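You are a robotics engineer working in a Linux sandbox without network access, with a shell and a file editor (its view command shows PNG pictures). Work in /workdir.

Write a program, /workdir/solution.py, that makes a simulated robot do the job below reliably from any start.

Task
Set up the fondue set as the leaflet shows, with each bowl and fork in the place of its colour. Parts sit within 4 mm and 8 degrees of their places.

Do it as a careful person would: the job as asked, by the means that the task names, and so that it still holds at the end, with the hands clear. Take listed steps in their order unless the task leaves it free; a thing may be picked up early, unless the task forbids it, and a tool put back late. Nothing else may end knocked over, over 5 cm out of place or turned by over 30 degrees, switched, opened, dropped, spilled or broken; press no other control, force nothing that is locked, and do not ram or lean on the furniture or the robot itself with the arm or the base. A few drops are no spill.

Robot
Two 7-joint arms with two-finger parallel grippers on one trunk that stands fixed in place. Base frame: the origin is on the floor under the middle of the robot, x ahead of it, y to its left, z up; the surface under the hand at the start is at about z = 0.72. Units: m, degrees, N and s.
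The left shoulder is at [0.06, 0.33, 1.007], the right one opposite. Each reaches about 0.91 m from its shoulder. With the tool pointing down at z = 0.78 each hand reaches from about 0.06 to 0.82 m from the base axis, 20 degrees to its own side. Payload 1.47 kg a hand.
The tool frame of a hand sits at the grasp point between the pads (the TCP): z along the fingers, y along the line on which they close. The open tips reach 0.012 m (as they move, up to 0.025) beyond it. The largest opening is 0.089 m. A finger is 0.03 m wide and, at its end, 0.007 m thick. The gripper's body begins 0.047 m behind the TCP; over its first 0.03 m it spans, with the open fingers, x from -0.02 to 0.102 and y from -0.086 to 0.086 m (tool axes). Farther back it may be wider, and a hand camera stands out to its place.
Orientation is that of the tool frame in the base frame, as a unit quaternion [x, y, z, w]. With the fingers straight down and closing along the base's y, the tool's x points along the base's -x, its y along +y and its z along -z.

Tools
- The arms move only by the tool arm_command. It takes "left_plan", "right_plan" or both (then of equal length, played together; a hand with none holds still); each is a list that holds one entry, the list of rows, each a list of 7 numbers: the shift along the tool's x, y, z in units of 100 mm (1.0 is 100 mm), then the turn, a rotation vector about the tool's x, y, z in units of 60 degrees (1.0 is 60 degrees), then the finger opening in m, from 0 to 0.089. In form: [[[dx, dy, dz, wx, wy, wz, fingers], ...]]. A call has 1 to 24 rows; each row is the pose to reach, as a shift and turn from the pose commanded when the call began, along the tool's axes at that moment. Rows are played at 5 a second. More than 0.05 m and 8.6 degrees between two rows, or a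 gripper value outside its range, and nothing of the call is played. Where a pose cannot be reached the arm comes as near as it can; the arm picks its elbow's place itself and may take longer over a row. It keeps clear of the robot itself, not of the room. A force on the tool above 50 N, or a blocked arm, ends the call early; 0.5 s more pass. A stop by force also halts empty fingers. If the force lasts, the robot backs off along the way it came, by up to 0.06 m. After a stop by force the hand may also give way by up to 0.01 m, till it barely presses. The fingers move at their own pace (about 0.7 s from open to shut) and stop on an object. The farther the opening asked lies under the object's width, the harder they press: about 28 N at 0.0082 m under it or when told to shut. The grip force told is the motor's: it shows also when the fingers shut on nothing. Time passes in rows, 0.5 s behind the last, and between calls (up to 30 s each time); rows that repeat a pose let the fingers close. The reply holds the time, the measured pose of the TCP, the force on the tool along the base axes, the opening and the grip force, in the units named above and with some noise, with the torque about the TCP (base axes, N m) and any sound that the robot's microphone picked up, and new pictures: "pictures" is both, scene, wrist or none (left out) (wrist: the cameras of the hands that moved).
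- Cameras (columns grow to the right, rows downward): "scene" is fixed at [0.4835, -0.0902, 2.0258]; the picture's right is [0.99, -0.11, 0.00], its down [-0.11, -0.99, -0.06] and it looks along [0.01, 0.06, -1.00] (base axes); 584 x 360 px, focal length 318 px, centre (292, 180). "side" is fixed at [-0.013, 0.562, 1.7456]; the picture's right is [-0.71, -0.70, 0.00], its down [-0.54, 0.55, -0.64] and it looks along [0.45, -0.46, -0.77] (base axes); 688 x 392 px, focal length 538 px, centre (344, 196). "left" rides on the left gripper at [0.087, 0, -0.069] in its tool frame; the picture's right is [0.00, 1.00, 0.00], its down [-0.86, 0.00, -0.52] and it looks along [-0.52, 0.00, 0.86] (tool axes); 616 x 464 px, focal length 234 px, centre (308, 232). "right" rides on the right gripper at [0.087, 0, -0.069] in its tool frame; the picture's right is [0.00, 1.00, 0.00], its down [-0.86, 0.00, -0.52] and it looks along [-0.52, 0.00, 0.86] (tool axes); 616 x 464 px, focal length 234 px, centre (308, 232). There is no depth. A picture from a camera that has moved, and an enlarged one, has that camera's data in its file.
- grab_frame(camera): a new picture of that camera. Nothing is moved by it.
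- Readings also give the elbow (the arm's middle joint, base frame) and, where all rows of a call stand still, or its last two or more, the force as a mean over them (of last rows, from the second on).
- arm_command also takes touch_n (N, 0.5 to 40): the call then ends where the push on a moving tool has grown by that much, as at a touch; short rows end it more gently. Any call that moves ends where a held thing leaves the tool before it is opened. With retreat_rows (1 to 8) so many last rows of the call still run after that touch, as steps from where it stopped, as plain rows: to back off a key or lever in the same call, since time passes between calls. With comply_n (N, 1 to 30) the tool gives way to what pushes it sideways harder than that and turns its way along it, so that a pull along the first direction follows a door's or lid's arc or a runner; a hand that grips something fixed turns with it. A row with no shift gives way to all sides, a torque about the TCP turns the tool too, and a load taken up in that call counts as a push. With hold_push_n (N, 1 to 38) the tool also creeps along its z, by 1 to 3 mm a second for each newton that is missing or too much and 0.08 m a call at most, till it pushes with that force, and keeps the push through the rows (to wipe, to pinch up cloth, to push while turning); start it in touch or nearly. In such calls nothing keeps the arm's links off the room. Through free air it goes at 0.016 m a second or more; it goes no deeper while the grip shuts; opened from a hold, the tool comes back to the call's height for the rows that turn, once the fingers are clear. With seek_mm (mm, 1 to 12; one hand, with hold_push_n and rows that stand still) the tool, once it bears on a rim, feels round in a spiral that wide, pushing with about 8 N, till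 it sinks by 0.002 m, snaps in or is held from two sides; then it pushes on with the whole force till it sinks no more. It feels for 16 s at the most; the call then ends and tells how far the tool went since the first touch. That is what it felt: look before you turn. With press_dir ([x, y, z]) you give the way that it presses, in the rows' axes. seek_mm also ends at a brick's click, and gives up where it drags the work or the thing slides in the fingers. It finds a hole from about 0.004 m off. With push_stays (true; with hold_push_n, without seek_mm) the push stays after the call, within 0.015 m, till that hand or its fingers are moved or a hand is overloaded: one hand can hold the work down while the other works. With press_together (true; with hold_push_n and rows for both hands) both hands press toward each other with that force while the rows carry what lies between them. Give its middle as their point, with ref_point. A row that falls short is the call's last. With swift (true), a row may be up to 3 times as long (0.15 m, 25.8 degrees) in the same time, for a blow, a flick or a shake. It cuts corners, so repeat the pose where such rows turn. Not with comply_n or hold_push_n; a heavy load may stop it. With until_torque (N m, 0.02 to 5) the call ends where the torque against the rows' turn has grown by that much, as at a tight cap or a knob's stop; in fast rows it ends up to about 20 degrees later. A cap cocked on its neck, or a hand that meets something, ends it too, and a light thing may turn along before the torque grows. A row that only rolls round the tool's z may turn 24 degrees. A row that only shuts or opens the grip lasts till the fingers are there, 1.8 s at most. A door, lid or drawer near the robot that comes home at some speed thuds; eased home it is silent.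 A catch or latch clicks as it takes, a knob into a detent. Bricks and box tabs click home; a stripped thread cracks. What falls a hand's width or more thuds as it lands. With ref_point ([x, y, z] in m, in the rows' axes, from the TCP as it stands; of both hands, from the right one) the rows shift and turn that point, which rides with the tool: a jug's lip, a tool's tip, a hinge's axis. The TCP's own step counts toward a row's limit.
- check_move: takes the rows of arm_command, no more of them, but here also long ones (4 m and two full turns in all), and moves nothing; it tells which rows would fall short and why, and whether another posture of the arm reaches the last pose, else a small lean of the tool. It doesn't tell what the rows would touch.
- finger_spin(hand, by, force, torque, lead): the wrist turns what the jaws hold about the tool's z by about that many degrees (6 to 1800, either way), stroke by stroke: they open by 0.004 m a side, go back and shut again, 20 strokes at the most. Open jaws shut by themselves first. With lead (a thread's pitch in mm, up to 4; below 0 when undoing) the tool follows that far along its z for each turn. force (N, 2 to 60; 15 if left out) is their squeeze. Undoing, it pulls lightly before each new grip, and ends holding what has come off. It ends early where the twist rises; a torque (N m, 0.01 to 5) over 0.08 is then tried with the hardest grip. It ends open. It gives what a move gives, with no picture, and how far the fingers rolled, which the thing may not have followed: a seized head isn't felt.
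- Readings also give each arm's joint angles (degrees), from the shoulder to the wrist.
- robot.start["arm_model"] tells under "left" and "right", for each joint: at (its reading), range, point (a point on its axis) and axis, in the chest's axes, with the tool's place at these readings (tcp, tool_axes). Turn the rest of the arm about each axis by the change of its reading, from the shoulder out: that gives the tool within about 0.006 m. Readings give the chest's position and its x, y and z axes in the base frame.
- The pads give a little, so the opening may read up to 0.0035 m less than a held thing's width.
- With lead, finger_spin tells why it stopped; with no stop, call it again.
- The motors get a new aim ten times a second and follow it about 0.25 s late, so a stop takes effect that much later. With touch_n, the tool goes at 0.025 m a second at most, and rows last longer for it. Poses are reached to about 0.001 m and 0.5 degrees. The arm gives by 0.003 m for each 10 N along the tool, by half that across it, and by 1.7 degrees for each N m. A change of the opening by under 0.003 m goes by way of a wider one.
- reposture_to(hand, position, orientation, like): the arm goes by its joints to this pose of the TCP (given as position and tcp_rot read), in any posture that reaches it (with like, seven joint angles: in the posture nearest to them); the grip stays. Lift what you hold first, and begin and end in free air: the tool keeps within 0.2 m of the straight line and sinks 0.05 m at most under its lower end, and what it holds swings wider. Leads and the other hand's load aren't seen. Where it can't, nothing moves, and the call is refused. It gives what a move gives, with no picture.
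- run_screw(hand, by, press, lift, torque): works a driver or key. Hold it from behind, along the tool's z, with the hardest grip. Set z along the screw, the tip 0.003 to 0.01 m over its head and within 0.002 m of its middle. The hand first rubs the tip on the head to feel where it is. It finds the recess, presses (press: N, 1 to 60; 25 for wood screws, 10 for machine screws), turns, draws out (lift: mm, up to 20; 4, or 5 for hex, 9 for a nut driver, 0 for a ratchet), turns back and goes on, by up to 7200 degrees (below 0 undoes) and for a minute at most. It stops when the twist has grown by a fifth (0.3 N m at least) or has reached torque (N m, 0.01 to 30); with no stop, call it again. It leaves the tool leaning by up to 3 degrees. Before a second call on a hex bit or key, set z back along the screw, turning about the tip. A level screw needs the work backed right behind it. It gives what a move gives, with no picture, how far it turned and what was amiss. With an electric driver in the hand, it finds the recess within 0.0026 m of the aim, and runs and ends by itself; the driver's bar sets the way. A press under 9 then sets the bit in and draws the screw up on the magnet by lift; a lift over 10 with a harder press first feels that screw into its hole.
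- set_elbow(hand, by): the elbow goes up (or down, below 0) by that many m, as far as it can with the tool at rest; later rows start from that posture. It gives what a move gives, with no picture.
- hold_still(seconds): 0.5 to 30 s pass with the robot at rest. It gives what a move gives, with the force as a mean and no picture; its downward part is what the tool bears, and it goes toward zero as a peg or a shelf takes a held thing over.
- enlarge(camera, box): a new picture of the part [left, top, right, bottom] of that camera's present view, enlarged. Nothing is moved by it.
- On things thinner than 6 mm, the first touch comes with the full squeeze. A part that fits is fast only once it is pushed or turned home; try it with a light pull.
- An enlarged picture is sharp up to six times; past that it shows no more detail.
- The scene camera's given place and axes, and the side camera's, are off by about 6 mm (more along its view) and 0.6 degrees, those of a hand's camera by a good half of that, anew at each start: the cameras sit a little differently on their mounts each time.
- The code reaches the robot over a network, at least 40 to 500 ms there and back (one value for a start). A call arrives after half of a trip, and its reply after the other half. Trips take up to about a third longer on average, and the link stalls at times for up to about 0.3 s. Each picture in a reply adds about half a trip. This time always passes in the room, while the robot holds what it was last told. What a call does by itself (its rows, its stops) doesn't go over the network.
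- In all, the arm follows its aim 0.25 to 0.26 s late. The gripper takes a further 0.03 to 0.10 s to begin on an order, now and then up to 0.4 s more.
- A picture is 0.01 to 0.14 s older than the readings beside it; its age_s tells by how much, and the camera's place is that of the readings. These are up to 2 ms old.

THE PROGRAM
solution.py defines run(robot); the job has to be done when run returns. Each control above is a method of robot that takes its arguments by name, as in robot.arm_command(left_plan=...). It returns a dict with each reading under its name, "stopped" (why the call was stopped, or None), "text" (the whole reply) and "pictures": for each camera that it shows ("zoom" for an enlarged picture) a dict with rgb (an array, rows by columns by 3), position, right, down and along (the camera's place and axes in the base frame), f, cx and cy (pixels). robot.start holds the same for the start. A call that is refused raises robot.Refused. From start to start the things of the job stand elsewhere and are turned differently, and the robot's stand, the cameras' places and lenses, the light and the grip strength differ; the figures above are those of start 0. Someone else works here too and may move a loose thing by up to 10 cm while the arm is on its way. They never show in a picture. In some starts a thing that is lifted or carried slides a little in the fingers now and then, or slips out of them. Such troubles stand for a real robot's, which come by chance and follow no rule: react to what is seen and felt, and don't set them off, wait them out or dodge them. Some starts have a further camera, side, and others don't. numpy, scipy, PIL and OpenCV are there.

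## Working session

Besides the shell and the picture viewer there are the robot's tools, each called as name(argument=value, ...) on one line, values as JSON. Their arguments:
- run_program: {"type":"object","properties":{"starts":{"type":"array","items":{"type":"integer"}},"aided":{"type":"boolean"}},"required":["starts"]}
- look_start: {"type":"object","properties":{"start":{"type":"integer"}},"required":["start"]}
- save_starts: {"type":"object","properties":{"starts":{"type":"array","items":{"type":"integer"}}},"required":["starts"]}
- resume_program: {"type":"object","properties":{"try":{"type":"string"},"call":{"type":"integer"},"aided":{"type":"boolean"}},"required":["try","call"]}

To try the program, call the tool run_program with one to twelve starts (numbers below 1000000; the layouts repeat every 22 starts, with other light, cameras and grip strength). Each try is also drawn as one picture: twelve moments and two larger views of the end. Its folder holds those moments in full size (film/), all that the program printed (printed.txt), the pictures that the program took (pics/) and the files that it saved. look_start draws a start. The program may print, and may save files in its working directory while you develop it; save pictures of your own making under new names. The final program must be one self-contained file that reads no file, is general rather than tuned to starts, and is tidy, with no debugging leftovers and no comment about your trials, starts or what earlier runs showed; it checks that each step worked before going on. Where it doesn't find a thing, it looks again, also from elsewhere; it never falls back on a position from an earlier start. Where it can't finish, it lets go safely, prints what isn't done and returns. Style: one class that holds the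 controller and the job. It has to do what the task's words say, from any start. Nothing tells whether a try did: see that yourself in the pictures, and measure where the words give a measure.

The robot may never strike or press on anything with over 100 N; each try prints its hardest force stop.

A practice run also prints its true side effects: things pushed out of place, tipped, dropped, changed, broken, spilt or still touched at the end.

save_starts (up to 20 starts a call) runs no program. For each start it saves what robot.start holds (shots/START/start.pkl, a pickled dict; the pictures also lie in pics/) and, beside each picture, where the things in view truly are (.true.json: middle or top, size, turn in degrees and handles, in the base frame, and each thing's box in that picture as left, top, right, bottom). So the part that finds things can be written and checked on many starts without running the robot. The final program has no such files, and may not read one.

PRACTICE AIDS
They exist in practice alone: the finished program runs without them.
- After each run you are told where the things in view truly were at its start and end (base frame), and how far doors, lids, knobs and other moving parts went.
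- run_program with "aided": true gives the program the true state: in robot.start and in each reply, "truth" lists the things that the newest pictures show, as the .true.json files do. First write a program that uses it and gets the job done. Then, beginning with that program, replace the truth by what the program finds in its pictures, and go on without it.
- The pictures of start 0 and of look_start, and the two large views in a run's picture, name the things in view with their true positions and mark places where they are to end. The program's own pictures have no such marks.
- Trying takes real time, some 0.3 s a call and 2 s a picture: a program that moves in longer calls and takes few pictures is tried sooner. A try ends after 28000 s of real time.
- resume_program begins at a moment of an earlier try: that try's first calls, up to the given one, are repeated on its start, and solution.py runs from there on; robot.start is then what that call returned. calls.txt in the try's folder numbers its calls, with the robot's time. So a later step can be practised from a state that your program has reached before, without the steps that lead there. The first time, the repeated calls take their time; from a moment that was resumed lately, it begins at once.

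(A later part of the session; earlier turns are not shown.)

View /tmp/m.png

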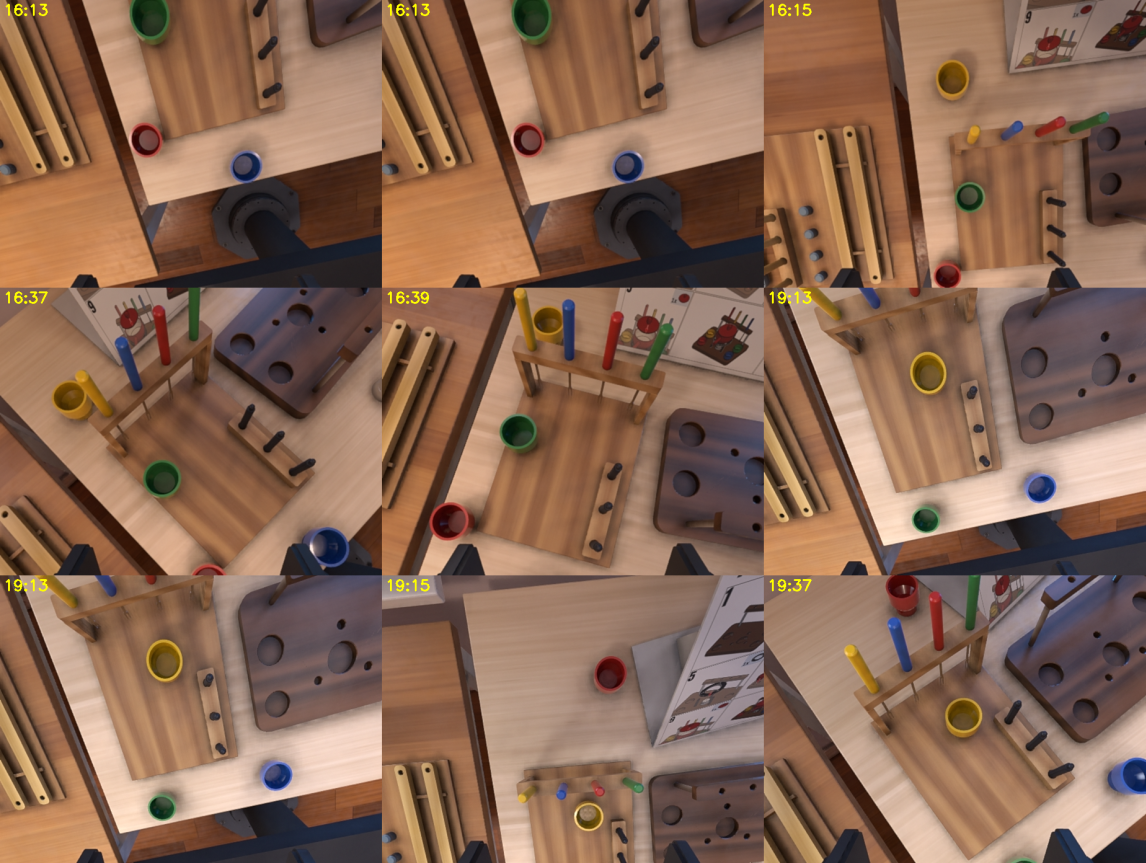

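```bash
cd /workdir; wc -l src/*.py dev/*.py dev/*.sh; cat src/a_head.py src/b_shapes.py
```

```text
   240 src/a_head.py
    84 src/b_shapes.py
    62 src/c_arm.py
   299 src/d_sight.py
   191 src/e_plan.py
   533 src/f_job.py
    72 dev/base.py
    46 dev/collect.py
    21 dev/exp_head.py
    16 dev/held.py
    18 dev/kin0.py
    17 dev/leaf.py
    14 dev/leafmosaic.py
    67 dev/lib.py
     6 dev/m1.py
    31 dev/m2.py
    32 dev/m3.py
    15 dev/m4.py
    14 dev/m5.py
    10 dev/m6.py
    28 dev/m7.py
    42 dev/meas.py
    77 dev/mock.py
     9 dev/montage.py
    14 dev/mv.py
    38 dev/p1.py
    22 dev/refit.py
    44 dev/rz.py
     7 dev/show.py
     9 dev/sv.py
    16 dev/sv2.py
    19 dev/t1.py
    33 dev/t2.py
    12 dev/tab.py
    73 dev/trace.py
    16 dev/v.py
    14 dev/vv.py
     3 dev/build.sh
     4 dev/lg.sh
     4 dev/mk.sh
  2272 total
"""Sets up the fondue set as its leaflet shows.

Every thing is known by its shape. The hand cameras find the things by fitting their outlines to the
edges in the pictures; grasps and paths are planned against those shapes. Each part is measured again
before it is gripped, while it is held and after it is let go.

Poses are 4 x 4 matrices in the base frame. Shapes are written in mm, all else is in m and degrees.
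"""
import contextlib
import functools
import itertools
from types import SimpleNamespace as Record

import cv2
import numpy as np
from scipy.optimize import least_squares
from scipy.spatial import Delaunay
from scipy.spatial.transform import Rotation

MM = 0.001
TABLE = 0.72
UP = np.array([0.0, 0.0, 1.0])
HANDS = ('right', 'left')
WIDEST = 0.089


# ---------------------------------------------------------------- poses

def pose(at=(0, 0, 0), axes='z', angles=0.0):
    """The pose at a point, turned by Euler angles."""
    result = np.eye(4)
    result[:3, :3] = Rotation.from_euler(axes, angles, degrees=True).as_matrix()
    result[:3, 3] = at
    return result


def nudge(change):
    """The pose made of a shift and a rotation vector in radians."""
    result = np.eye(4)
    result[:3, :3] = cv2.Rodrigues(np.array(change[3:], float))[0]
    result[:3, 3] = change[:3]
    return result


def shifted(place, by):
    result = np.array(place)
    result[..., :3, 3] += by
    return result


def apply(place, points):
    return points @ place[:3, :3].T + place[:3, 3]


def unapply(place, points):
    return (points - place[:3, 3]) @ place[:3, :3]


def between(first, second):
    """The second pose in the axes of the first."""
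    return np.linalg.inv(first) @ second


def length(vectors):
    return np.sqrt(np.einsum('...i,...i', vectors, vectors))


def unit(vectors):
    return vectors / np.maximum(length(vectors), 1e-12)[..., None]


def angle(first, second):
    return np.degrees(np.arccos(np.clip(np.einsum('...i,...i', unit(first), unit(second)), -1, 1)))


def turn_of(place):
    return np.degrees(Rotation.from_matrix(place[:3, :3]).as_rotvec())


def heading(vectors):
    return np.degrees(np.arctan2(vectors[..., 1], vectors[..., 0]))


def wrapped(degrees, period=360):
    return (degrees + period / 2) % period - period / 2


def tool_pose(coordinates):
    """Tool poses from x, y, z, the heading of the camera's side, the fingers' lean to that side and their roll."""
    coordinates = np.asarray(coordinates, float)
    result = np.zeros(coordinates.shape[:-1] + (4, 4))
    turn = Rotation.from_euler('ZYX', coordinates[..., 3:] * [1, -1, 1], degrees=True)
    result[..., :3, :3] = turn.as_matrix() * [1, -1, -1]
    result[..., :3, 3] = coordinates[..., :3]
    result[..., 3, 3] = 1
    return result


def coordinates_of(tool):
    return np.r_[tool[:3, 3], Rotation.from_matrix(tool[:3, :3] * [1, -1, -1]).as_euler('ZYX', degrees=True) * [1, -1, 1]]


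def glide(start, end, step=0.03):
    """Poses on the straight way from one pose to another, without the first."""
    turn = np.radians(turn_of(between(start, end)))
    shift = end[:3, 3] - start[:3, 3]
    count = int(max(1, np.ceil(length(shift) / step), np.ceil(np.degrees(length(turn)) / 7)))
    return [shifted(start @ nudge(np.r_[0, 0, 0, turn * part]), shift * part)
            for part in np.arange(1, count + 1) / count]


# ---------------------------------------------------------------- solids

def block(low, high, corner=0, place=np.eye(4)):
    """A box between two corners; its upright edges are rounded by corner."""
    low, high = np.minimum(low, high) * MM, np.maximum(low, high) * MM
    half = (high - low) / 2
    return Record(place=place @ pose((low + high) / 2), half=half, reach=length(half), corner=corner * MM, profile=None)


def turned(profile, place=np.eye(4)):
    """A solid of revolution about z from its (radius, height) outline, which runs outward from below."""
    profile = np.array(profile, float) * MM
    middle = (profile[:, 1].min() + profile[:, 1].max()) / 2
    profile[:, 1] -= middle
    half = profile.max(axis=0)[[0, 0, 1]]
    cell, border = 0.2 * MM, 30 * MM
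    corner = np.array([-half[0] - border, -half[2] - border])
    columns, rows = np.ceil(-2 * corner / cell).astype(int)
    inside = np.zeros((rows, columns), np.uint8)
    for side in (1, -1):
        cv2.fillPoly(inside, [np.round((profile * [side, 1] - corner) / cell).astype(np.int32)], 1)
    field = cv2.distanceTransform(1 - inside, cv2.DIST_L2, 5) - cv2.distanceTransform(inside, cv2.DIST_L2, 5)
    return Record(place=place @ pose((0, 0, middle)), half=half, reach=np.hypot(half[0], half[2]), profile=profile,
                  field=(field + 1) * cell, cell=cell, origin=corner)


def rod(radius, height, place=np.eye(4)):
    return turned([(0, 0), (radius, 0), (radius, height), (0, height)], place)


def distance_to(solid, points):
    """Signed distances of points, given in the solid's own axes."""
    if solid.profile is None:
        beyond = np.abs(points) - solid.half
        return length(np.maximum(beyond, 0)) + np.minimum(beyond.max(axis=-1), 0)
    cells = (np.stack([np.hypot(points[..., 0], points[..., 1]), points[..., 2]], -1) - solid.origin) / solid.cell
    within = np.clip(cells, 0, np.array(solid.field.shape[::-1]) - 1)
    index = (within + 0.5).astype(int)
    return solid.field[index[..., 1], index[..., 0]] + length(cells - within) * solid.cell


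def hides(solid, points, eye, margin):
    """Which of the points the solid, grown by the margin, hides from the eye; all in the solid's own axes."""
    rays = eye - points
    with np.errstate(divide='ignore', invalid='ignore'):
        low, high = (-solid.half - margin - points) / rays, (solid.half + margin - points) / rays
    enter = np.maximum(np.fmin(low, high).max(axis=1), 0)
    leave = np.minimum(np.fmax(low, high).min(axis=1), 1)
    hit = enter < leave
    if solid.profile is not None and hit.any():
        steps = np.linspace(enter[hit], leave[hit], 40, axis=1)
        hit[hit] = (distance_to(solid, points[hit, None] + steps[..., None] * rays[hit, None]) < margin).any(axis=1)
    return hit


def circle(radius, centre, spacing):
    """Points of a level circle with their tangents."""
    turns = np.linspace(0, 2 * np.pi, max(12, int(2 * np.pi * radius / spacing)), endpoint=False)
    outward = np.c_[np.cos(turns), np.sin(turns), 0 * turns]
    return outward * radius + centre, np.cross(UP, outward)


def line(start, end, spacing):
    """Points of a line with their tangents."""
    count = int(round(length(end - start) / spacing))
    parts = (np.arange(count) + 0.5) / max(count, 1)
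    return start + parts[:, None] * (end - start), np.tile(unit(end - start), (count, 1))


def edges_of(solid, eye, spacing):
    """The creases and contours of a solid as seen from the eye, as pieces of points and tangents."""
    if solid.profile is None:
        for axis, first, second in itertools.product(range(2 if solid.corner else 3), (-1, 1), (-1, 1)):
            along = np.eye(3)[axis] * (solid.half[axis] - solid.corner)
            middle = np.roll([0, first, second], axis) * solid.half
            yield line(middle - along, middle + along, spacing)
        return
    corners = solid.profile
    sides = np.roll(corners, -1, axis=0) - corners
    normals = unit(sides[:, ::-1] * [1, -1])
    for (radius, height), side, normal, earlier in zip(corners, sides, normals, np.roll(normals, 1, axis=0)):
        if radius > 0:
            points, tangents = circle(radius, UP * height, spacing)
            facing = [np.einsum('ij,ij->i', np.c_[points[:, :2] / radius * n[0], np.full(len(points), n[1])],
                                eye - points) > 0 for n in (earlier, normal)]
            convex = earlier[0] * normal[1] - earlier[1] * normal[0] > 0
            shown = (facing[0] != facing[1]) & convex | facing[0] & facing[1] & (angle(earlier, normal) > 70)
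            yield points[shown], tangents[shown]
        if normal[0] > 0.1:
            cosine = (radius - normal[1] * (eye[2] - height) / normal[0]) / max(np.hypot(*eye[:2]), 1e-9)
            for turn in np.arccos(cosine) * np.array([-1, 1]) + np.arctan2(eye[1], eye[0]) if abs(cosine) < 1 else ():
                plane = np.array([[np.cos(turn), np.sin(turn), 0], UP])
                yield line(np.array([radius, height]) @ plane, (np.array([radius, height]) + side) @ plane, spacing)


def skin_of(solid, spacing):
    """Points spread over the surface of a solid, in the axes of the thing that it belongs to."""
    if solid.profile is None:
        ticks = [np.linspace(-half, half, int(np.ceil(2 * half / spacing)) + 1) for half in solid.half]
        points = np.stack(np.meshgrid(*ticks), -1).reshape(-1, 3)
        return apply(solid.place, points[np.isclose(np.abs(points), solid.half).any(axis=1)])
    rings = [corner for start, end in zip(solid.profile[:-1], solid.profile[1:])
             for corner in np.linspace(start, end, int(np.ceil(length(end - start) / spacing)), endpoint=False)]
    return apply(solid.place, np.vstack([circle(radius, UP * height, spacing)[0] for radius, height in rings if radius]))


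def shape(*solids, holes=(), lines=(), painted=0.5, bare=-1):
    """A thing's shape: its solids, its holes' rims as (x, y, z, radius) and the lines drawn on it.

    Above the height bare, at least the painted share of what shows has the thing's colour."""
    skin = np.vstack([skin_of(solid, min(0.012, max(0.005, solid.reach / 8))) for solid in solids])
    middle, coat = (skin.min(axis=0) + skin.max(axis=0)) / 2, skin[skin[:, 2] > bare * MM]
    thickness = np.median(np.ptp(skin, axis=0))
    return Record(solids=solids, holes=np.reshape(holes, (-1, 4)) * MM, lines=np.reshape(lines, (-1, 2, 3)) * MM,
                  painted=painted, coat=coat[::len(coat) // 150 + 1], skin=skin, middle=middle,
                  reach=length(skin - middle).max(), thickness=thickness, slender=thickness < 0.02)


def placed(thing, place):
    """A copy of a thing at another pose."""
    return Record(**{**vars(thing), 'pose': place})


def middle_of(thing):
    return apply(thing.pose, thing.shape.middle)


def skin_at(thing):
    return apply(thing.pose, thing.shape.skin)

# ---------------------------------------------------------------- the set

PLACE_COLOURS = ('red', 'yellow', 'green', 'blue')
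LEG_HOLES = [(47 * np.cos(turn), 47 * np.sin(turn)) for turn in np.radians([90, 210, 330])]
BOWL_RECESSES = [(-112, -42), (-112, 42), (112, 42), (112, -42)]
RAIL_HOLES = [(-72, 105), (-24, 105), (24, 105), (72, 105)]
RACK_LEGS = [(-105, -75), (-50, -75), (5, -75)]
RACK_FORKS = [(120, -75), (120, -25), (120, 25), (120, 75)]
SHEET = pose(axes='y', angles=31)
PANELS = ([((0, -201, z), (0, 201, z)) for z in (7, 92, 179, 265)]
          + [((0, y, 92), (0, y, 265)) for y in (-100, 0)] + [((0, y, 7), (0, y, 265)) for y in (-201, 100, 201)]
          + [((0, y, 20), (0, y, 76)) for y in (-84, -168)] * 3 + [((0, -86, z), (0, -166, z)) for z in (18, 77)] * 3)


def bores(centres, height, radius):
    """The rims of chamfered holes."""
    return [(*centre, height - 1 + chamfer, radius + chamfer) for centre in centres for chamfer in (0, 1)]


SHAPES = {
    'board': shape(block((-150, -85, 0), (150, 125, 24), 20), block((-110, 93, 104), (110, 117, 118), 5),
                   *(rod(5, 80, pose((x * MM, 0.105, 0.024))) for x in (-100, 100)),
                   holes=bores([(0, 0)], 24, 23) + bores(LEG_HOLES, 24, 6.3) + bores(BOWL_RECESSES, 24, 21)
                   + bores(RAIL_HOLES, 118, 4.6)),
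    'rack': shape(block((-135, -110, 0), (145, 110, 8)), block((-125, -89, 8), (25, -61, 26), 3),
                  block((108, -99, 99), (132, 99, 112), 2),
                  *(block((108, side * 91, 8), (132, side * 99, 99)) for side in (-1, 1))),
    'tray': shape(block((-140, -130, 0), (140, 130, 8)),
                  *(block((16, y - 3, 8), (127, y + 3, 20)) for y in (89.5, 34)),
                  *(block((31, y - 3, 8), (112, y + 3, 16)) for y in (-36, -96))),
    'leaflet': shape(block((0, -210, -3), (1, 210, 297), place=SHEET), lines=apply(SHEET, np.array(PANELS))),
    'cup': shape(turned([(0, 0), (21.5, 0), (22.5, 1), (22.5, 24), (20.5, 24), (19.5, 23), (19.5, 16), (0, 16)]),
                 holes=bores([(0, 0)], 24, 19.5)),
    'tea light': shape(turned([(0, 0), (18, 0), (19, 1), (19, 16), (0, 16)])),
    'leg': shape(turned([(0, 0), (5, 0), (6, 1), (6, 68), (3.8, 68), (3.8, 74.3), (1.8, 76.3), (0, 76.3)]),
                 painted=0.3),
    'ring': shape(turned([(36, 0), (59, 0), (59, 8), (37, 8), (36, 7), (36, 0)]),
                  holes=bores([(0, 0)], 8, 36) + [(*at, 8, 5) for at in LEG_HOLES]),
    'bowl': shape(turned([(0, 0), (19.5, 0), (20.5, 1), (20.5, 12), (27, 20), (28, 42.5), (24.3, 42.5), (24, 23),
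                          (17, 14.5), (0, 14.5)]), holes=[(0, 0, 14.5, 17)], painted=0.4),
    'fork': shape(turned([(0, 24), (2, 24), (2, 70), (3, 70), (4.2, 72), (4.2, 86), (6.5, 86), (6.5, 153.5),
                          (4, 156), (0, 156)]), block((-3.3, -0.7, 0), (3.3, 0.7, 24)), bare=90),
    'pot': shape(turned([(0, 0), (33, 0), (34, 1), (34, 6), (39, 6), (46, 11), (55, 30), (55, 60), (51, 60), (51, 30),
                         (43, 14), (0, 14)]),
                 turned([(0, 55), (8, 55), (8, 95), (9.5, 115), (7, 118), (0, 118)], pose((0, 0, 0.041), 'x', 90)),
                 holes=[(0, 0, 14, 43)], painted=0.08),
    'lid': shape(turned([(0, 0), (49.5, 0), (50.5, 1), (50.5, 8), (56, 8), (56, 12), (35, 17), (8, 19), (8, 23),
                         (13, 27), (13, 39), (10, 42), (0, 42)]), painted=0.4),
}


# The leaflet's steps in order: each part, its colour and its seat. A seat is the thing that carries the part
# and where the part's foot sits in it; the board's y points to its rail.
STEPS = ([('cup', 'grey', 'board', (0, 0, 12)), ('tea light', 'grey', 'cup', (0, 0, 16))]
         + [('leg', 'black', 'board', (*at, 12)) for at in LEG_HOLES] + [('ring', 'grey', 'board', (0, 0, 80))]
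         + [('bowl', colour, 'board', (*at, 12)) for colour, at in zip(PLACE_COLOURS, BOWL_RECESSES)][::-1]
         + [('fork', colour, 'board', (*at, 32)) for colour, at in zip(PLACE_COLOURS, RAIL_HOLES)][::-1]
         + [('pot', 'red', 'ring', (0, 0, 2)), ('lid', 'red', 'pot', (0, 0, 52))])
RACK_SEATS = {'leg': [(*at, 10) for at in RACK_LEGS], 'fork': [(*at, 26) for at in RACK_FORKS]}
FLAT_SPOTS = {'rack': [(x, y, 8) for x in (-70, 0) for y in (0, 55)], 'tray': [(-70, y, 8) for y in (-65, 0, 65)]}


def grip(width, low, high, radius=0, cost=0.0):
    """A way to hold a part: across its axis, or on its wall at a radius, with the pads between two heights."""
    return Record(width=width * MM, low=low * MM, high=high * MM, radius=radius * MM, cost=cost)


def kind(depth, period, cover, *grips):
    """A kind of part: how deep it sinks into its seat, after which turn it looks the same (0 if it is round),
    which later part covers it, and its grips."""
    return Record(depth=depth * MM, period=period, cover=cover, grips=grips)


KINDS = {
    'cup': kind(12, 0, 'tea light', grip(45, 13.5, 24)),
    'tea light': kind(8, 0, 'ring', grip(38, 8.5, 16)),
    'leg': kind(12, 0, 'ring', grip(12, 40, 68)),
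    'ring': kind(8, 120, 'pot', grip(25, -1, 8, 46.5)),
    'bowl': kind(12, 0, None, grip(55.5, 23, 42), grip(9, 28, 42, 22.3, cost=1.5)),
    'fork': kind(86, 180, None, grip(13, 120, 154)),
    'pot': kind(6, 360, 'lid', grip(6, 36, 60, 51.7)),
    'lid': kind(8, 0, None, grip(26, 23, 39)),
}
```

```bash
cd /workdir; cat src/c_arm.py src/d_sight.py
```

```text
# ---------------------------------------------------------------- the robot's build

UPPER_ARM, FOREARM, WRIST = (0.0525, 0.293), (0.0775, 0.3425), (0.076, 0.247)
PAD_WIDTH = 0.033
PALM = (block((-24, -53, -47), (31, 53, -85)), block((-34, -51, -85), (37, 51, -152)),
        block((-57, -17, -83), (-30, 17, -118)), rod(40, 150, pose((0, 0, -0.30))))
CAMERA_MOUNT = (block((-13, -13, -13), (13, 13, 13), place=pose((0.094, 0, -0.083), 'y', -31)),
                block((-36, -4, -4), (36, 4, 4), place=pose((0.064, 0, -0.104), 'y', -33)))
PALM_SKIN = np.vstack([skin_of(solid, 0.012) for solid in PALM + CAMERA_MOUNT])


def fingertip(opening):
    """How far the fingertips reach beyond the TCP."""
    return 0.012 - 0.042 + np.sqrt(0.055 ** 2 - (0.0355 - (WIDEST - opening) / 2) ** 2)


@functools.lru_cache(maxsize=None)
def fingers(opening_mm):
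    """The solids and the skin of both fingers with their links, in the tool's axes."""
    face, tip, knuckle = opening_mm / 2, fingertip(opening_mm * MM) / MM, 55 + 0.38 * opening_mm
    solids = []
    for side in (-1, 1):
        solids += [block((-16.5, side * face, tip), (16.5, side * (face + 7), tip - 41)),
                   block((-9, side * (face + 7), tip - 8), (9, side * (face + 14), tip - 41)),
                   block((-16, side * (face + 2), tip - 41), (16, side * (face + 20), -47)),
                   block((-8, side * (face + 20), tip - 46), (8, side * (face + 34), -60)),
                   block((-8, side * (face + 20), tip - 56), (8, side * knuckle, -85))]
    return solids, np.vstack([skin_of(solid, 0.008) for solid in solids])


def arm_posture(shoulder, tools):
    """The joint angles, wrist, elbow and stretch of an arm that reaches the tool poses with its elbow on top."""
    upper, fore = np.hypot(*UPPER_ARM), np.hypot(*FOREARM)
    along, flange = tools[:, :3, 2], tools[:, :3, 3] - WRIST[1] * tools[:, :3, 2] - shoulder
    forearm = unit((tools[:, :3, 3] - shoulder) * [1, 1, 0])
    for _ in range(6):
        wrist = flange + WRIST[0] * np.cross(unit(np.cross(forearm, along)), along)
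        stretch = length(wrist)
        bend = np.arccos(np.clip((stretch ** 2 - upper ** 2 - fore ** 2) / (2 * upper * fore), -1, 1))
        swing = np.arctan2(wrist[:, 1], wrist[:, 0])
        rise = (np.arctan2(np.hypot(wrist[:, 0], wrist[:, 1]), wrist[:, 2])
                - np.arctan2(fore * np.sin(bend), upper + fore * np.cos(bend)))
        slope = rise + bend + np.arctan2(*FOREARM)
        forearm = np.c_[np.cos(swing) * np.sin(slope), np.sin(swing) * np.sin(slope), np.cos(slope)]
    hand = Rotation.from_euler('ZY', np.c_[swing, slope]).as_matrix().transpose(0, 2, 1) @ tools[:, :3, :3] * [-1, -1, 1]
    lift = rise - np.arctan2(*UPPER_ARM)
    joints = np.degrees(np.c_[swing, lift, 0 * swing, slope - lift, np.arctan2(hand[:, 1, 2], hand[:, 0, 2]),
                              np.arccos(np.clip(hand[:, 2, 2], -1, 1)), np.arctan2(hand[:, 2, 1], -hand[:, 2, 0])])
    if shoulder[1] > 0:
        joints[:, ::2] *= -1
    elbow = upper * np.c_[np.cos(swing) * np.sin(rise), np.sin(swing) * np.sin(rise), np.cos(rise)]
    return Record(joints=joints, wrist=wrist + shoulder, elbow=elbow + shoulder, stretch=stretch)


def strain(posture, spare=0.0):
    """How near postures are to the arm's limits: 0 when at ease, infinite beyond them."""
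    joints = np.abs(posture.joints)
    near = np.maximum(0, [(posture.stretch - 0.59) / 0.052, (joints[:, 3] - 155) / 17, (joints[:, 4] - 50) / 50,
                          (35 - joints[:, 5]) / 22, (joints[:, 5] - 130) / 30, (joints[:, 6] - 110) / 45])
    return np.where(near.max(axis=0) > 1 + spare, np.inf, (near ** 2).sum(axis=0))



# ---------------------------------------------------------------- seeing

# Hue range (degrees) and least saturation of each colour.
COLOURS = {'red': (-25, 9, 0.38), 'yellow': (38, 65, 0.45), 'green': (85, 175, 0.25), 'blue': (200, 245, 0.38)}
# How far a fit may shift (m) and turn (radians) a thing from where it was expected, about the base axes.
FLAT = np.array([0.03, 0.03, 1e-5, 1e-5, 1e-5, 0.2])
PROPPED = np.array([0.03, 0.03, 0.008, 0.02, 0.02, 0.2])
SHIFTED = np.array([0.001, 0.001, 1e-5, 1e-5, 1e-5, 1e-5])
LOOSE = np.array([0.03, 0.03, 0.004, 0.12, 0.12, 0.3])
SEATED = np.array([0.002, 0.002, 0.004, 0.004, 0.004, 0.01])
FALLEN = np.array([0.03, 0.03, 0.03, 0.25, 0.25, 0.25])
# The same for a held part, about its pads, and for a camera on its mount.
HELD = np.array([0.003, 0.0007, 0.006, 0.02, 0.1, 0.03])
MOUNT_PLAY = np.array([0.004, 0.004, 0.008, 0.007, 0.007, 0.007])


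def make_view(picture, hand, body):
    """A picture prepared for fitting. The body is the hand that took it, as a thing that hides others."""
    rgb = np.float32(picture['rgb'])
    smooth = cv2.GaussianBlur(rgb, (0, 0), 1.0)
    hue, saturation, value = cv2.split(cv2.cvtColor(smooth, cv2.COLOR_RGB2HSV))
    paints = {name: ((hue - low) % 360 < high - low) & (saturation > least)
              for name, (low, high, least) in COLOURS.items()}
    paints['grey'] = (saturation < 0.22) | (np.abs(hue - 230) < 45) & (saturation < 0.5)
    paints['black'] = value < 0.45 * np.percentile(value[::4, ::4], 90)
    camera = camera_pose(picture)
    return Record(hand=hand, body=body, given=camera, camera=camera, f=picture['f'], size=np.array(rgb.shape[1::-1]),
                  centre=np.array([picture['cx'], picture['cy']]) - 0.5, paints=paints,
                  slopes=[cv2.Sobel(smooth, -1, across, 1 - across, scale=1 / 8) for across in (1, 0)],
                  light=cv2.blur(rgb.mean(axis=2), (7, 7)) + 25)


def camera_pose(picture):
    result = shifted(np.eye(4), picture['position'])
    result[:3, :3] = Rotation.from_matrix(np.transpose([picture[key] for key in ('right', 'down', 'along')])).as_matrix()
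    return result


def project(view, points):
    local = unapply(view.camera, points)
    return local[..., :2] / np.maximum(local[..., 2:], 0.01) * view.f + view.centre


def within(view, pixels, border=3):
    return ((pixels > border) & (pixels < view.size - 1 - border)).all(axis=-1)


def sample(image, pixels, method=cv2.INTER_LINEAR):
    return cv2.remap(image, np.float32(pixels), None, method, borderMode=cv2.BORDER_REPLICATE)


def unhidden(points, eye, thing, others):
    """Which points of a thing are hidden from the eye neither by itself nor by the others."""
    shown = np.ones(len(points), bool)
    middle = middle_of(thing)
    for other in [thing, *others]:
        for solid in other.shape.solids:
            place = other.pose @ solid.place
            along = np.clip((place[:3, 3] - middle) @ unit(eye - middle), 0, length(eye - middle))
            if length(middle + along * unit(eye - middle) - place[:3, 3]) < solid.reach + thing.shape.reach:
                shown[shown] = ~hides(solid, unapply(place, points[shown]), unapply(place, eye),
                                      -1.2 * MM if other is thing else 1.5 * MM)
    return shown


def outline(thing, eye, spacing, others=()):
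    """The points of a thing's edges that show from the eye, with their tangents."""
    pieces = [(thing.pose, circle(hole[3], hole[:3], spacing / 2)) for hole in thing.shape.holes]
    pieces += [(thing.pose, line(*ends, spacing)) for ends in thing.shape.lines]
    for solid in thing.shape.solids:
        place = thing.pose @ solid.place
        pieces += [(place, piece) for piece in edges_of(solid, unapply(place, eye), spacing)]
    points = np.vstack([apply(place, piece[0]) for place, piece in pieces])
    tangents = np.vstack([piece[1] @ place[:3, :3].T for place, piece in pieces])
    shown = unhidden(points, eye, thing, others)
    return points[shown], tangents[shown]


def surface(thing, eye, others=()):
    """Some points of a thing's coloured surface that show from the eye."""
    points = apply(thing.pose, thing.shape.coat)
    return points[unhidden(points, eye, thing, others)]


def normals_of(view, points, tangents):
    return unit(project(view, points + 0.1 * MM * tangents) - project(view, points))[:, ::-1] * [1, -1]


def edge_matches(view, thing, others, reach):
    """For each point of a thing's outline: the picture's edges across it, and how it moves with the thing."""
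    eye = view.camera[:3, 3]
    grain = length(middle_of(thing) - eye) / view.f
    points, tangents = outline(thing, eye, max(2 * grain, thing.shape.reach / 35), [view.body, *others])
    pixels = project(view, points)
    shown = within(view, pixels)
    if shown.sum() < 12:
        return None
    points, pixels, normals = points[shown], pixels[shown], normals_of(view, points[shown], tangents[shown])
    steps = np.arange(-int(reach / grain) - 3, int(reach / grain) + 4)
    probes = pixels[:, None] + steps[:, None] * normals[:, None]
    across, down = (sample(slope, probes) for slope in view.slopes)
    cosine, sine = normals.T[:, :, None, None]
    right_way, wrong_way = length(across * cosine + down * sine), length(across * sine - down * cosine)
    before, here, after = right_way[:, :-2], right_way[:, 1:-1], right_way[:, 2:]
    contrast = (np.maximum(right_way - 1.5 * wrong_way, 0) / sample(view.light, probes))[:, 1:-1] ** 2
    local = unapply(view.camera, points)
    sideways = np.c_[normals, -np.einsum('ij,ij->i', normals, local[:, :2]) / local[:, 2]]
    size = local[:, 2:] / view.f
    return Record(points=points, normals=sideways @ view.camera[:3, :3].T, grain=size,
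                  offsets=(steps[1:-1] + (before - after) / np.minimum(2 * (before - 2 * here + after), -1e-6)) * size,
                  strengths=((here >= before) & (here > after)) * contrast / (contrast + 0.035 ** 2))


def levers(match, frame):
    """How far a shift and turn about the frame's axes moves each point across its edge."""
    normals = match.normals @ frame[:3, :3]
    return np.c_[normals, np.cross(unapply(frame, match.points), normals)]


def fit(thing, views, others, play, reach=0.008, frame=None, first_change=np.zeros(6), mounts=None):
    """Moves a thing onto its edges in the views, within its play about the frame's axes.

    Given the corrections of the hands' camera mounts, it improves them too."""
    frame = pose(middle_of(thing)) if frame is None else frame
    start = between(frame, thing.pose)
    stiffness = 1 / np.r_[play, np.tile(MOUNT_PLAY if mounts else 1e-6 * MOUNT_PLAY, 2)] ** 2
    total = np.r_[first_change, np.zeros(12)]
    thing.pose = frame @ nudge(first_change) @ start
    first_mounts = dict(mounts or {})
    for width in (reach, reach / 2.5, 1.2 * MM):
        matches = {index: match for index, view in enumerate(views) if (match := edge_matches(view, thing, others, width))}
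        for index, match in matches.items():
            match.levers = np.zeros((len(match.points), 18))
            match.levers[:, :6] = levers(match, shifted(frame, frame[:3, :3] @ total[:3]))
            first = 6 + 6 * HANDS.index(views[index].hand)
            match.levers[:, first:first + 6] = -levers(match, views[index].camera)
        change = np.zeros(18)
        for spread in np.geomspace(width / 2, width / 6, 6):
            normal, pull = np.diag(stiffness), -stiffness * total
            for index, match in matches.items():
                misses = match.offsets - (match.levers @ change)[:, None]
                likely = match.strengths * np.exp(-0.5 * (misses / np.maximum(spread, 0.7 * match.grain)) ** 2)
                weights = likely / (likely.sum(axis=1, keepdims=True) + 0.1) / (0.4 * MM + 1.5 * match.grain) ** 2
                normal += match.levers.T @ (match.levers * weights.sum(axis=1, keepdims=True))
                pull += match.levers.T @ (weights * match.offsets).sum(axis=1)
            change = np.linalg.solve(normal, pull)
        total += change
        thing.pose = frame @ nudge(total[:6]) @ start
        for view in views if mounts else ():
            first = 6 + 6 * HANDS.index(view.hand)
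            mounts[view.hand] = first_mounts[view.hand] @ nudge(total[first:first + 6])
            view.camera = view.given @ mounts[view.hand]


def paint_share(thing, views, others):
    """How well the views show the thing's colour where it is thought to be, from 0 to 1."""
    if not thing.colour:
        return 1.0
    hits = []
    for view in views:
        pixels = project(view, surface(thing, view.camera[:3, 3], [view.body, *others]))
        columns, rows = np.round(pixels[within(view, pixels)]).astype(int).T
        hits += list(view.paints[thing.colour][rows, columns])
    return min(1.0, np.mean(hits) / thing.shape.painted) if hits else 0.0


def edge_maps(view, tolerance):
    """For eight directions, how strong an edge of that direction lies within the tolerance of each pixel."""
    across, down = view.slopes
    kernel = cv2.getStructuringElement(cv2.MORPH_ELLIPSE, (2 * tolerance + 1,) * 2)
    slopes = [length(across * np.float32(np.cos(turn)) + down * np.float32(np.sin(turn))) for turn in np.arange(8) * np.pi / 8]
    contrasts = [(np.maximum(slopes[index] - 2 * slopes[index - 4], 0) / view.light) ** 2 for index in range(8)]
    return np.array([cv2.dilate(contrast / (contrast + 0.05 ** 2), kernel) for contrast in contrasts])


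def cover_of(view, things):
    """The pixels of a view that the things take up."""
    covered = np.zeros(view.light.shape, np.uint8)
    for thing, solid in ((thing, solid) for thing in things for solid in thing.shape.solids):
        pixels = np.clip(project(view, apply(thing.pose, skin_of(solid, 0.05))), -5000, 5000)
        cv2.fillConvexPoly(covered, cv2.convexHull(pixels.astype(np.int32)), 1)
    return cv2.dilate(covered, np.ones((7, 7), np.uint8)) > 0


def likely_poses(thing, view, others, stances, centre, radius):
    """The poses that explain a view best, of stances shifted to all points within the radius of the centre."""
    eye, step = view.camera[:3, 3], max(2.5 * MM, thing.shape.thickness / 20)
    scale = view.f / length(centre - eye)
    taken = cover_of(view, [other for other in others if thing.kind not in KINDS or other.kind == 'leaflet'])
    maps = edge_maps(view, int(np.ceil(0.5 * step * scale))) * np.where(taken, np.float32(0.3), np.float32(1))
    paint = np.float32(view.paints[thing.colour] if thing.colour else np.ones_like(view.light))
    promising = cv2.blur(paint, (int(max(0.03, 1.3 * thing.shape.thickness) * scale),) * 2) > 0.15 * thing.shape.painted
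    count = min(15, int(radius / step) + 1)
    ticks, side = np.arange(-count, count + 1) * step, (2 * count + 1) * step
    shifts = np.stack(np.meshgrid(ticks, ticks, [0]), -1).reshape(-1, 3)
    tiles = np.arange(-round(radius / side), round(radius / side) + 1) * side
    coloured = apply(stances[0], thing.shape.coat).mean(axis=0)[None]
    found = []
    for tile in np.stack(np.meshgrid(tiles + centre[0], tiles + centre[1], [0]), -1).reshape(-1, 3):
        spots = shifts[(lookup(view, promising[None], 0, tile + coloured, shifts) > 0)
                       & (length((tile + shifts - centre)[:, :2]) <= radius + step)]
        for stance in stances if len(spots) else ():
            trial = placed(thing, shifted(stance, tile))
            points, tangents = outline(trial, eye, max(step, thing.shape.reach / 12))
            directions = np.round(heading(normals_of(view, points, tangents)) / 22.5).astype(int) % 8
            scores = lookup(view, maps, directions, points, spots)
            if thing.colour:
                scores *= np.minimum(1, lookup(view, paint[None], 0, surface(trial, eye), spots) / thing.shape.painted)
            for _ in range(2):
                best = np.argmax(scores)
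                found.append((scores[best], shifted(trial.pose, spots[best])))
                scores[length(spots - spots[best]) < 4 * step] = 0
    return found


def lookup(view, maps, layers, points, shifts):
    """The mean of the maps under the points, for each shift of them."""
    local = np.float32(unapply(view.camera, points)) + np.float32(shifts @ view.camera[:3, :3])[:, None]
    scale = np.float32(view.f) / np.maximum(local[..., 2], np.float32(0.01))
    columns, rows = ((local[..., axis] * scale + np.float32(view.centre[axis] + 0.5)).astype(np.int32) for axis in (0, 1))
    inside = (columns >= 0) & (columns < view.size[0]) & (rows >= 0) & (rows < view.size[1])
    return (maps[layers, rows * inside, columns * inside] * inside).sum(axis=1) / max(len(points), 1)


def certainty(thing, views, others):
    """How well a thing's pose explains the views, from 0 to 1."""
    on_edge = [strength for view in views if (match := edge_matches(view, thing, others, 1.2 * MM))
               for strength in (match.strengths * (np.abs(match.offsets) < 0.4 * MM + match.grain)).max(axis=1)]
    return sum(on_edge) / (len(on_edge) + 8) * paint_share(thing, views, others)


def showing(thing, views):
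    """The views that show enough of a thing, and a slender one from its side."""
    return [view for view in views if within(view, project(view, skin_at(thing))).mean() > 0.5 - thing.shape.reach
            and not (thing.shape.slender and angle(view.camera[:3, 3] - middle_of(thing), thing.pose[:3, 2]) < 14)]


def changes(rises=(0,), about_x=(0,), about_y=(0,)):
    """All ways to combine rises with turns (degrees) about x or about y, as shifts and rotation vectors."""
    turns = {(turn, 0) for turn in about_x} | {(0, turn) for turn in about_y}
    return [np.r_[0, 0, rise, np.radians(turn), 0] for rise in rises for turn in sorted(turns)]


LEANING = changes(about_x=(0, -10, 10), about_y=(-10, 10))


def surest(findings):
    return max(findings, key=lambda found: found.sure)


def refine(thing, views, others, play, starts=changes(), reach=0.008, frame=None):
    """A copy of a thing fitted to the views from each of the starts, as it fits best, with how sure that is."""
    frame = pose(middle_of(thing)) if frame is None else frame
    findings = [placed(thing, thing.pose) for _ in starts]
    for found, start in zip(findings, starts):
        fit(found, views, others, play, reach, frame, start)
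        change = between(frame, found.pose) @ between(thing.pose, frame)
        surprise = ((np.r_[change[:3, 3], np.radians(turn_of(change))] / play) ** 2).sum()
        found.sure = certainty(found, views, others) * np.exp(-0.01 * min(surprise, 15))
    return surest(findings)


def locate(thing, views, others, stances, centre, radius):
    """Searches the views for a thing in any of the stances. Gives copies of it where it may be."""
    likely = sorted((entry for view in views for entry in likely_poses(thing, view, others, stances, centre, radius)),
                    key=lambda entry: -entry[0])
    play, starts = (LOOSE, LEANING) if thing.kind in KINDS else (PROPPED if thing.kind == 'leaflet' else FLAT, changes())
    findings, tried = [], []
    for score, place in likely[:150]:
        trial, marks = placed(thing, place), apply(place, thing.shape.skin[::40])
        if len(tried) == 6 or findings and score < 0.7 * surest(findings).sure:
            break
        if not crowded(trial, others) and all(length(marks - old).max() > 0.2 * thing.shape.thickness for old in tried):
            tried.append(marks)
            found = refine(trial, showing(trial, views), others, play, starts, max(0.008, thing.shape.thickness / 12))
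            findings += [] if crowded(found, others) else [found]
    return findings


def crowded(thing, others):
    """Whether a thing would share its room with another."""
    middle = middle_of(thing)
    for other in others:
        slab = other.shape.solids[0]
        if (other.kind in KINDS) == (thing.kind in KINDS):
            if length(middle_of(other) - middle) < 0.3 * (thing.shape.thickness + other.shape.thickness):
                return True
        elif thing.kind in KINDS and distance_to(slab, unapply(other.pose @ slab.place, middle)) < -0.003:
            return True
    return False


def lookalikes(part):
    """Copies of a part turned about its axis or end for end, which pictures from afar hardly tell from it."""
    centre = pose(part.shape.middle * UP)
    return [placed(part, part.pose @ centre @ pose(axes='zx', angles=(spin, flip)) @ np.linalg.inv(centre))
            for spin in range(0, KINDS[part.kind].period or 1, 15) for flip in (0, 180)]
```

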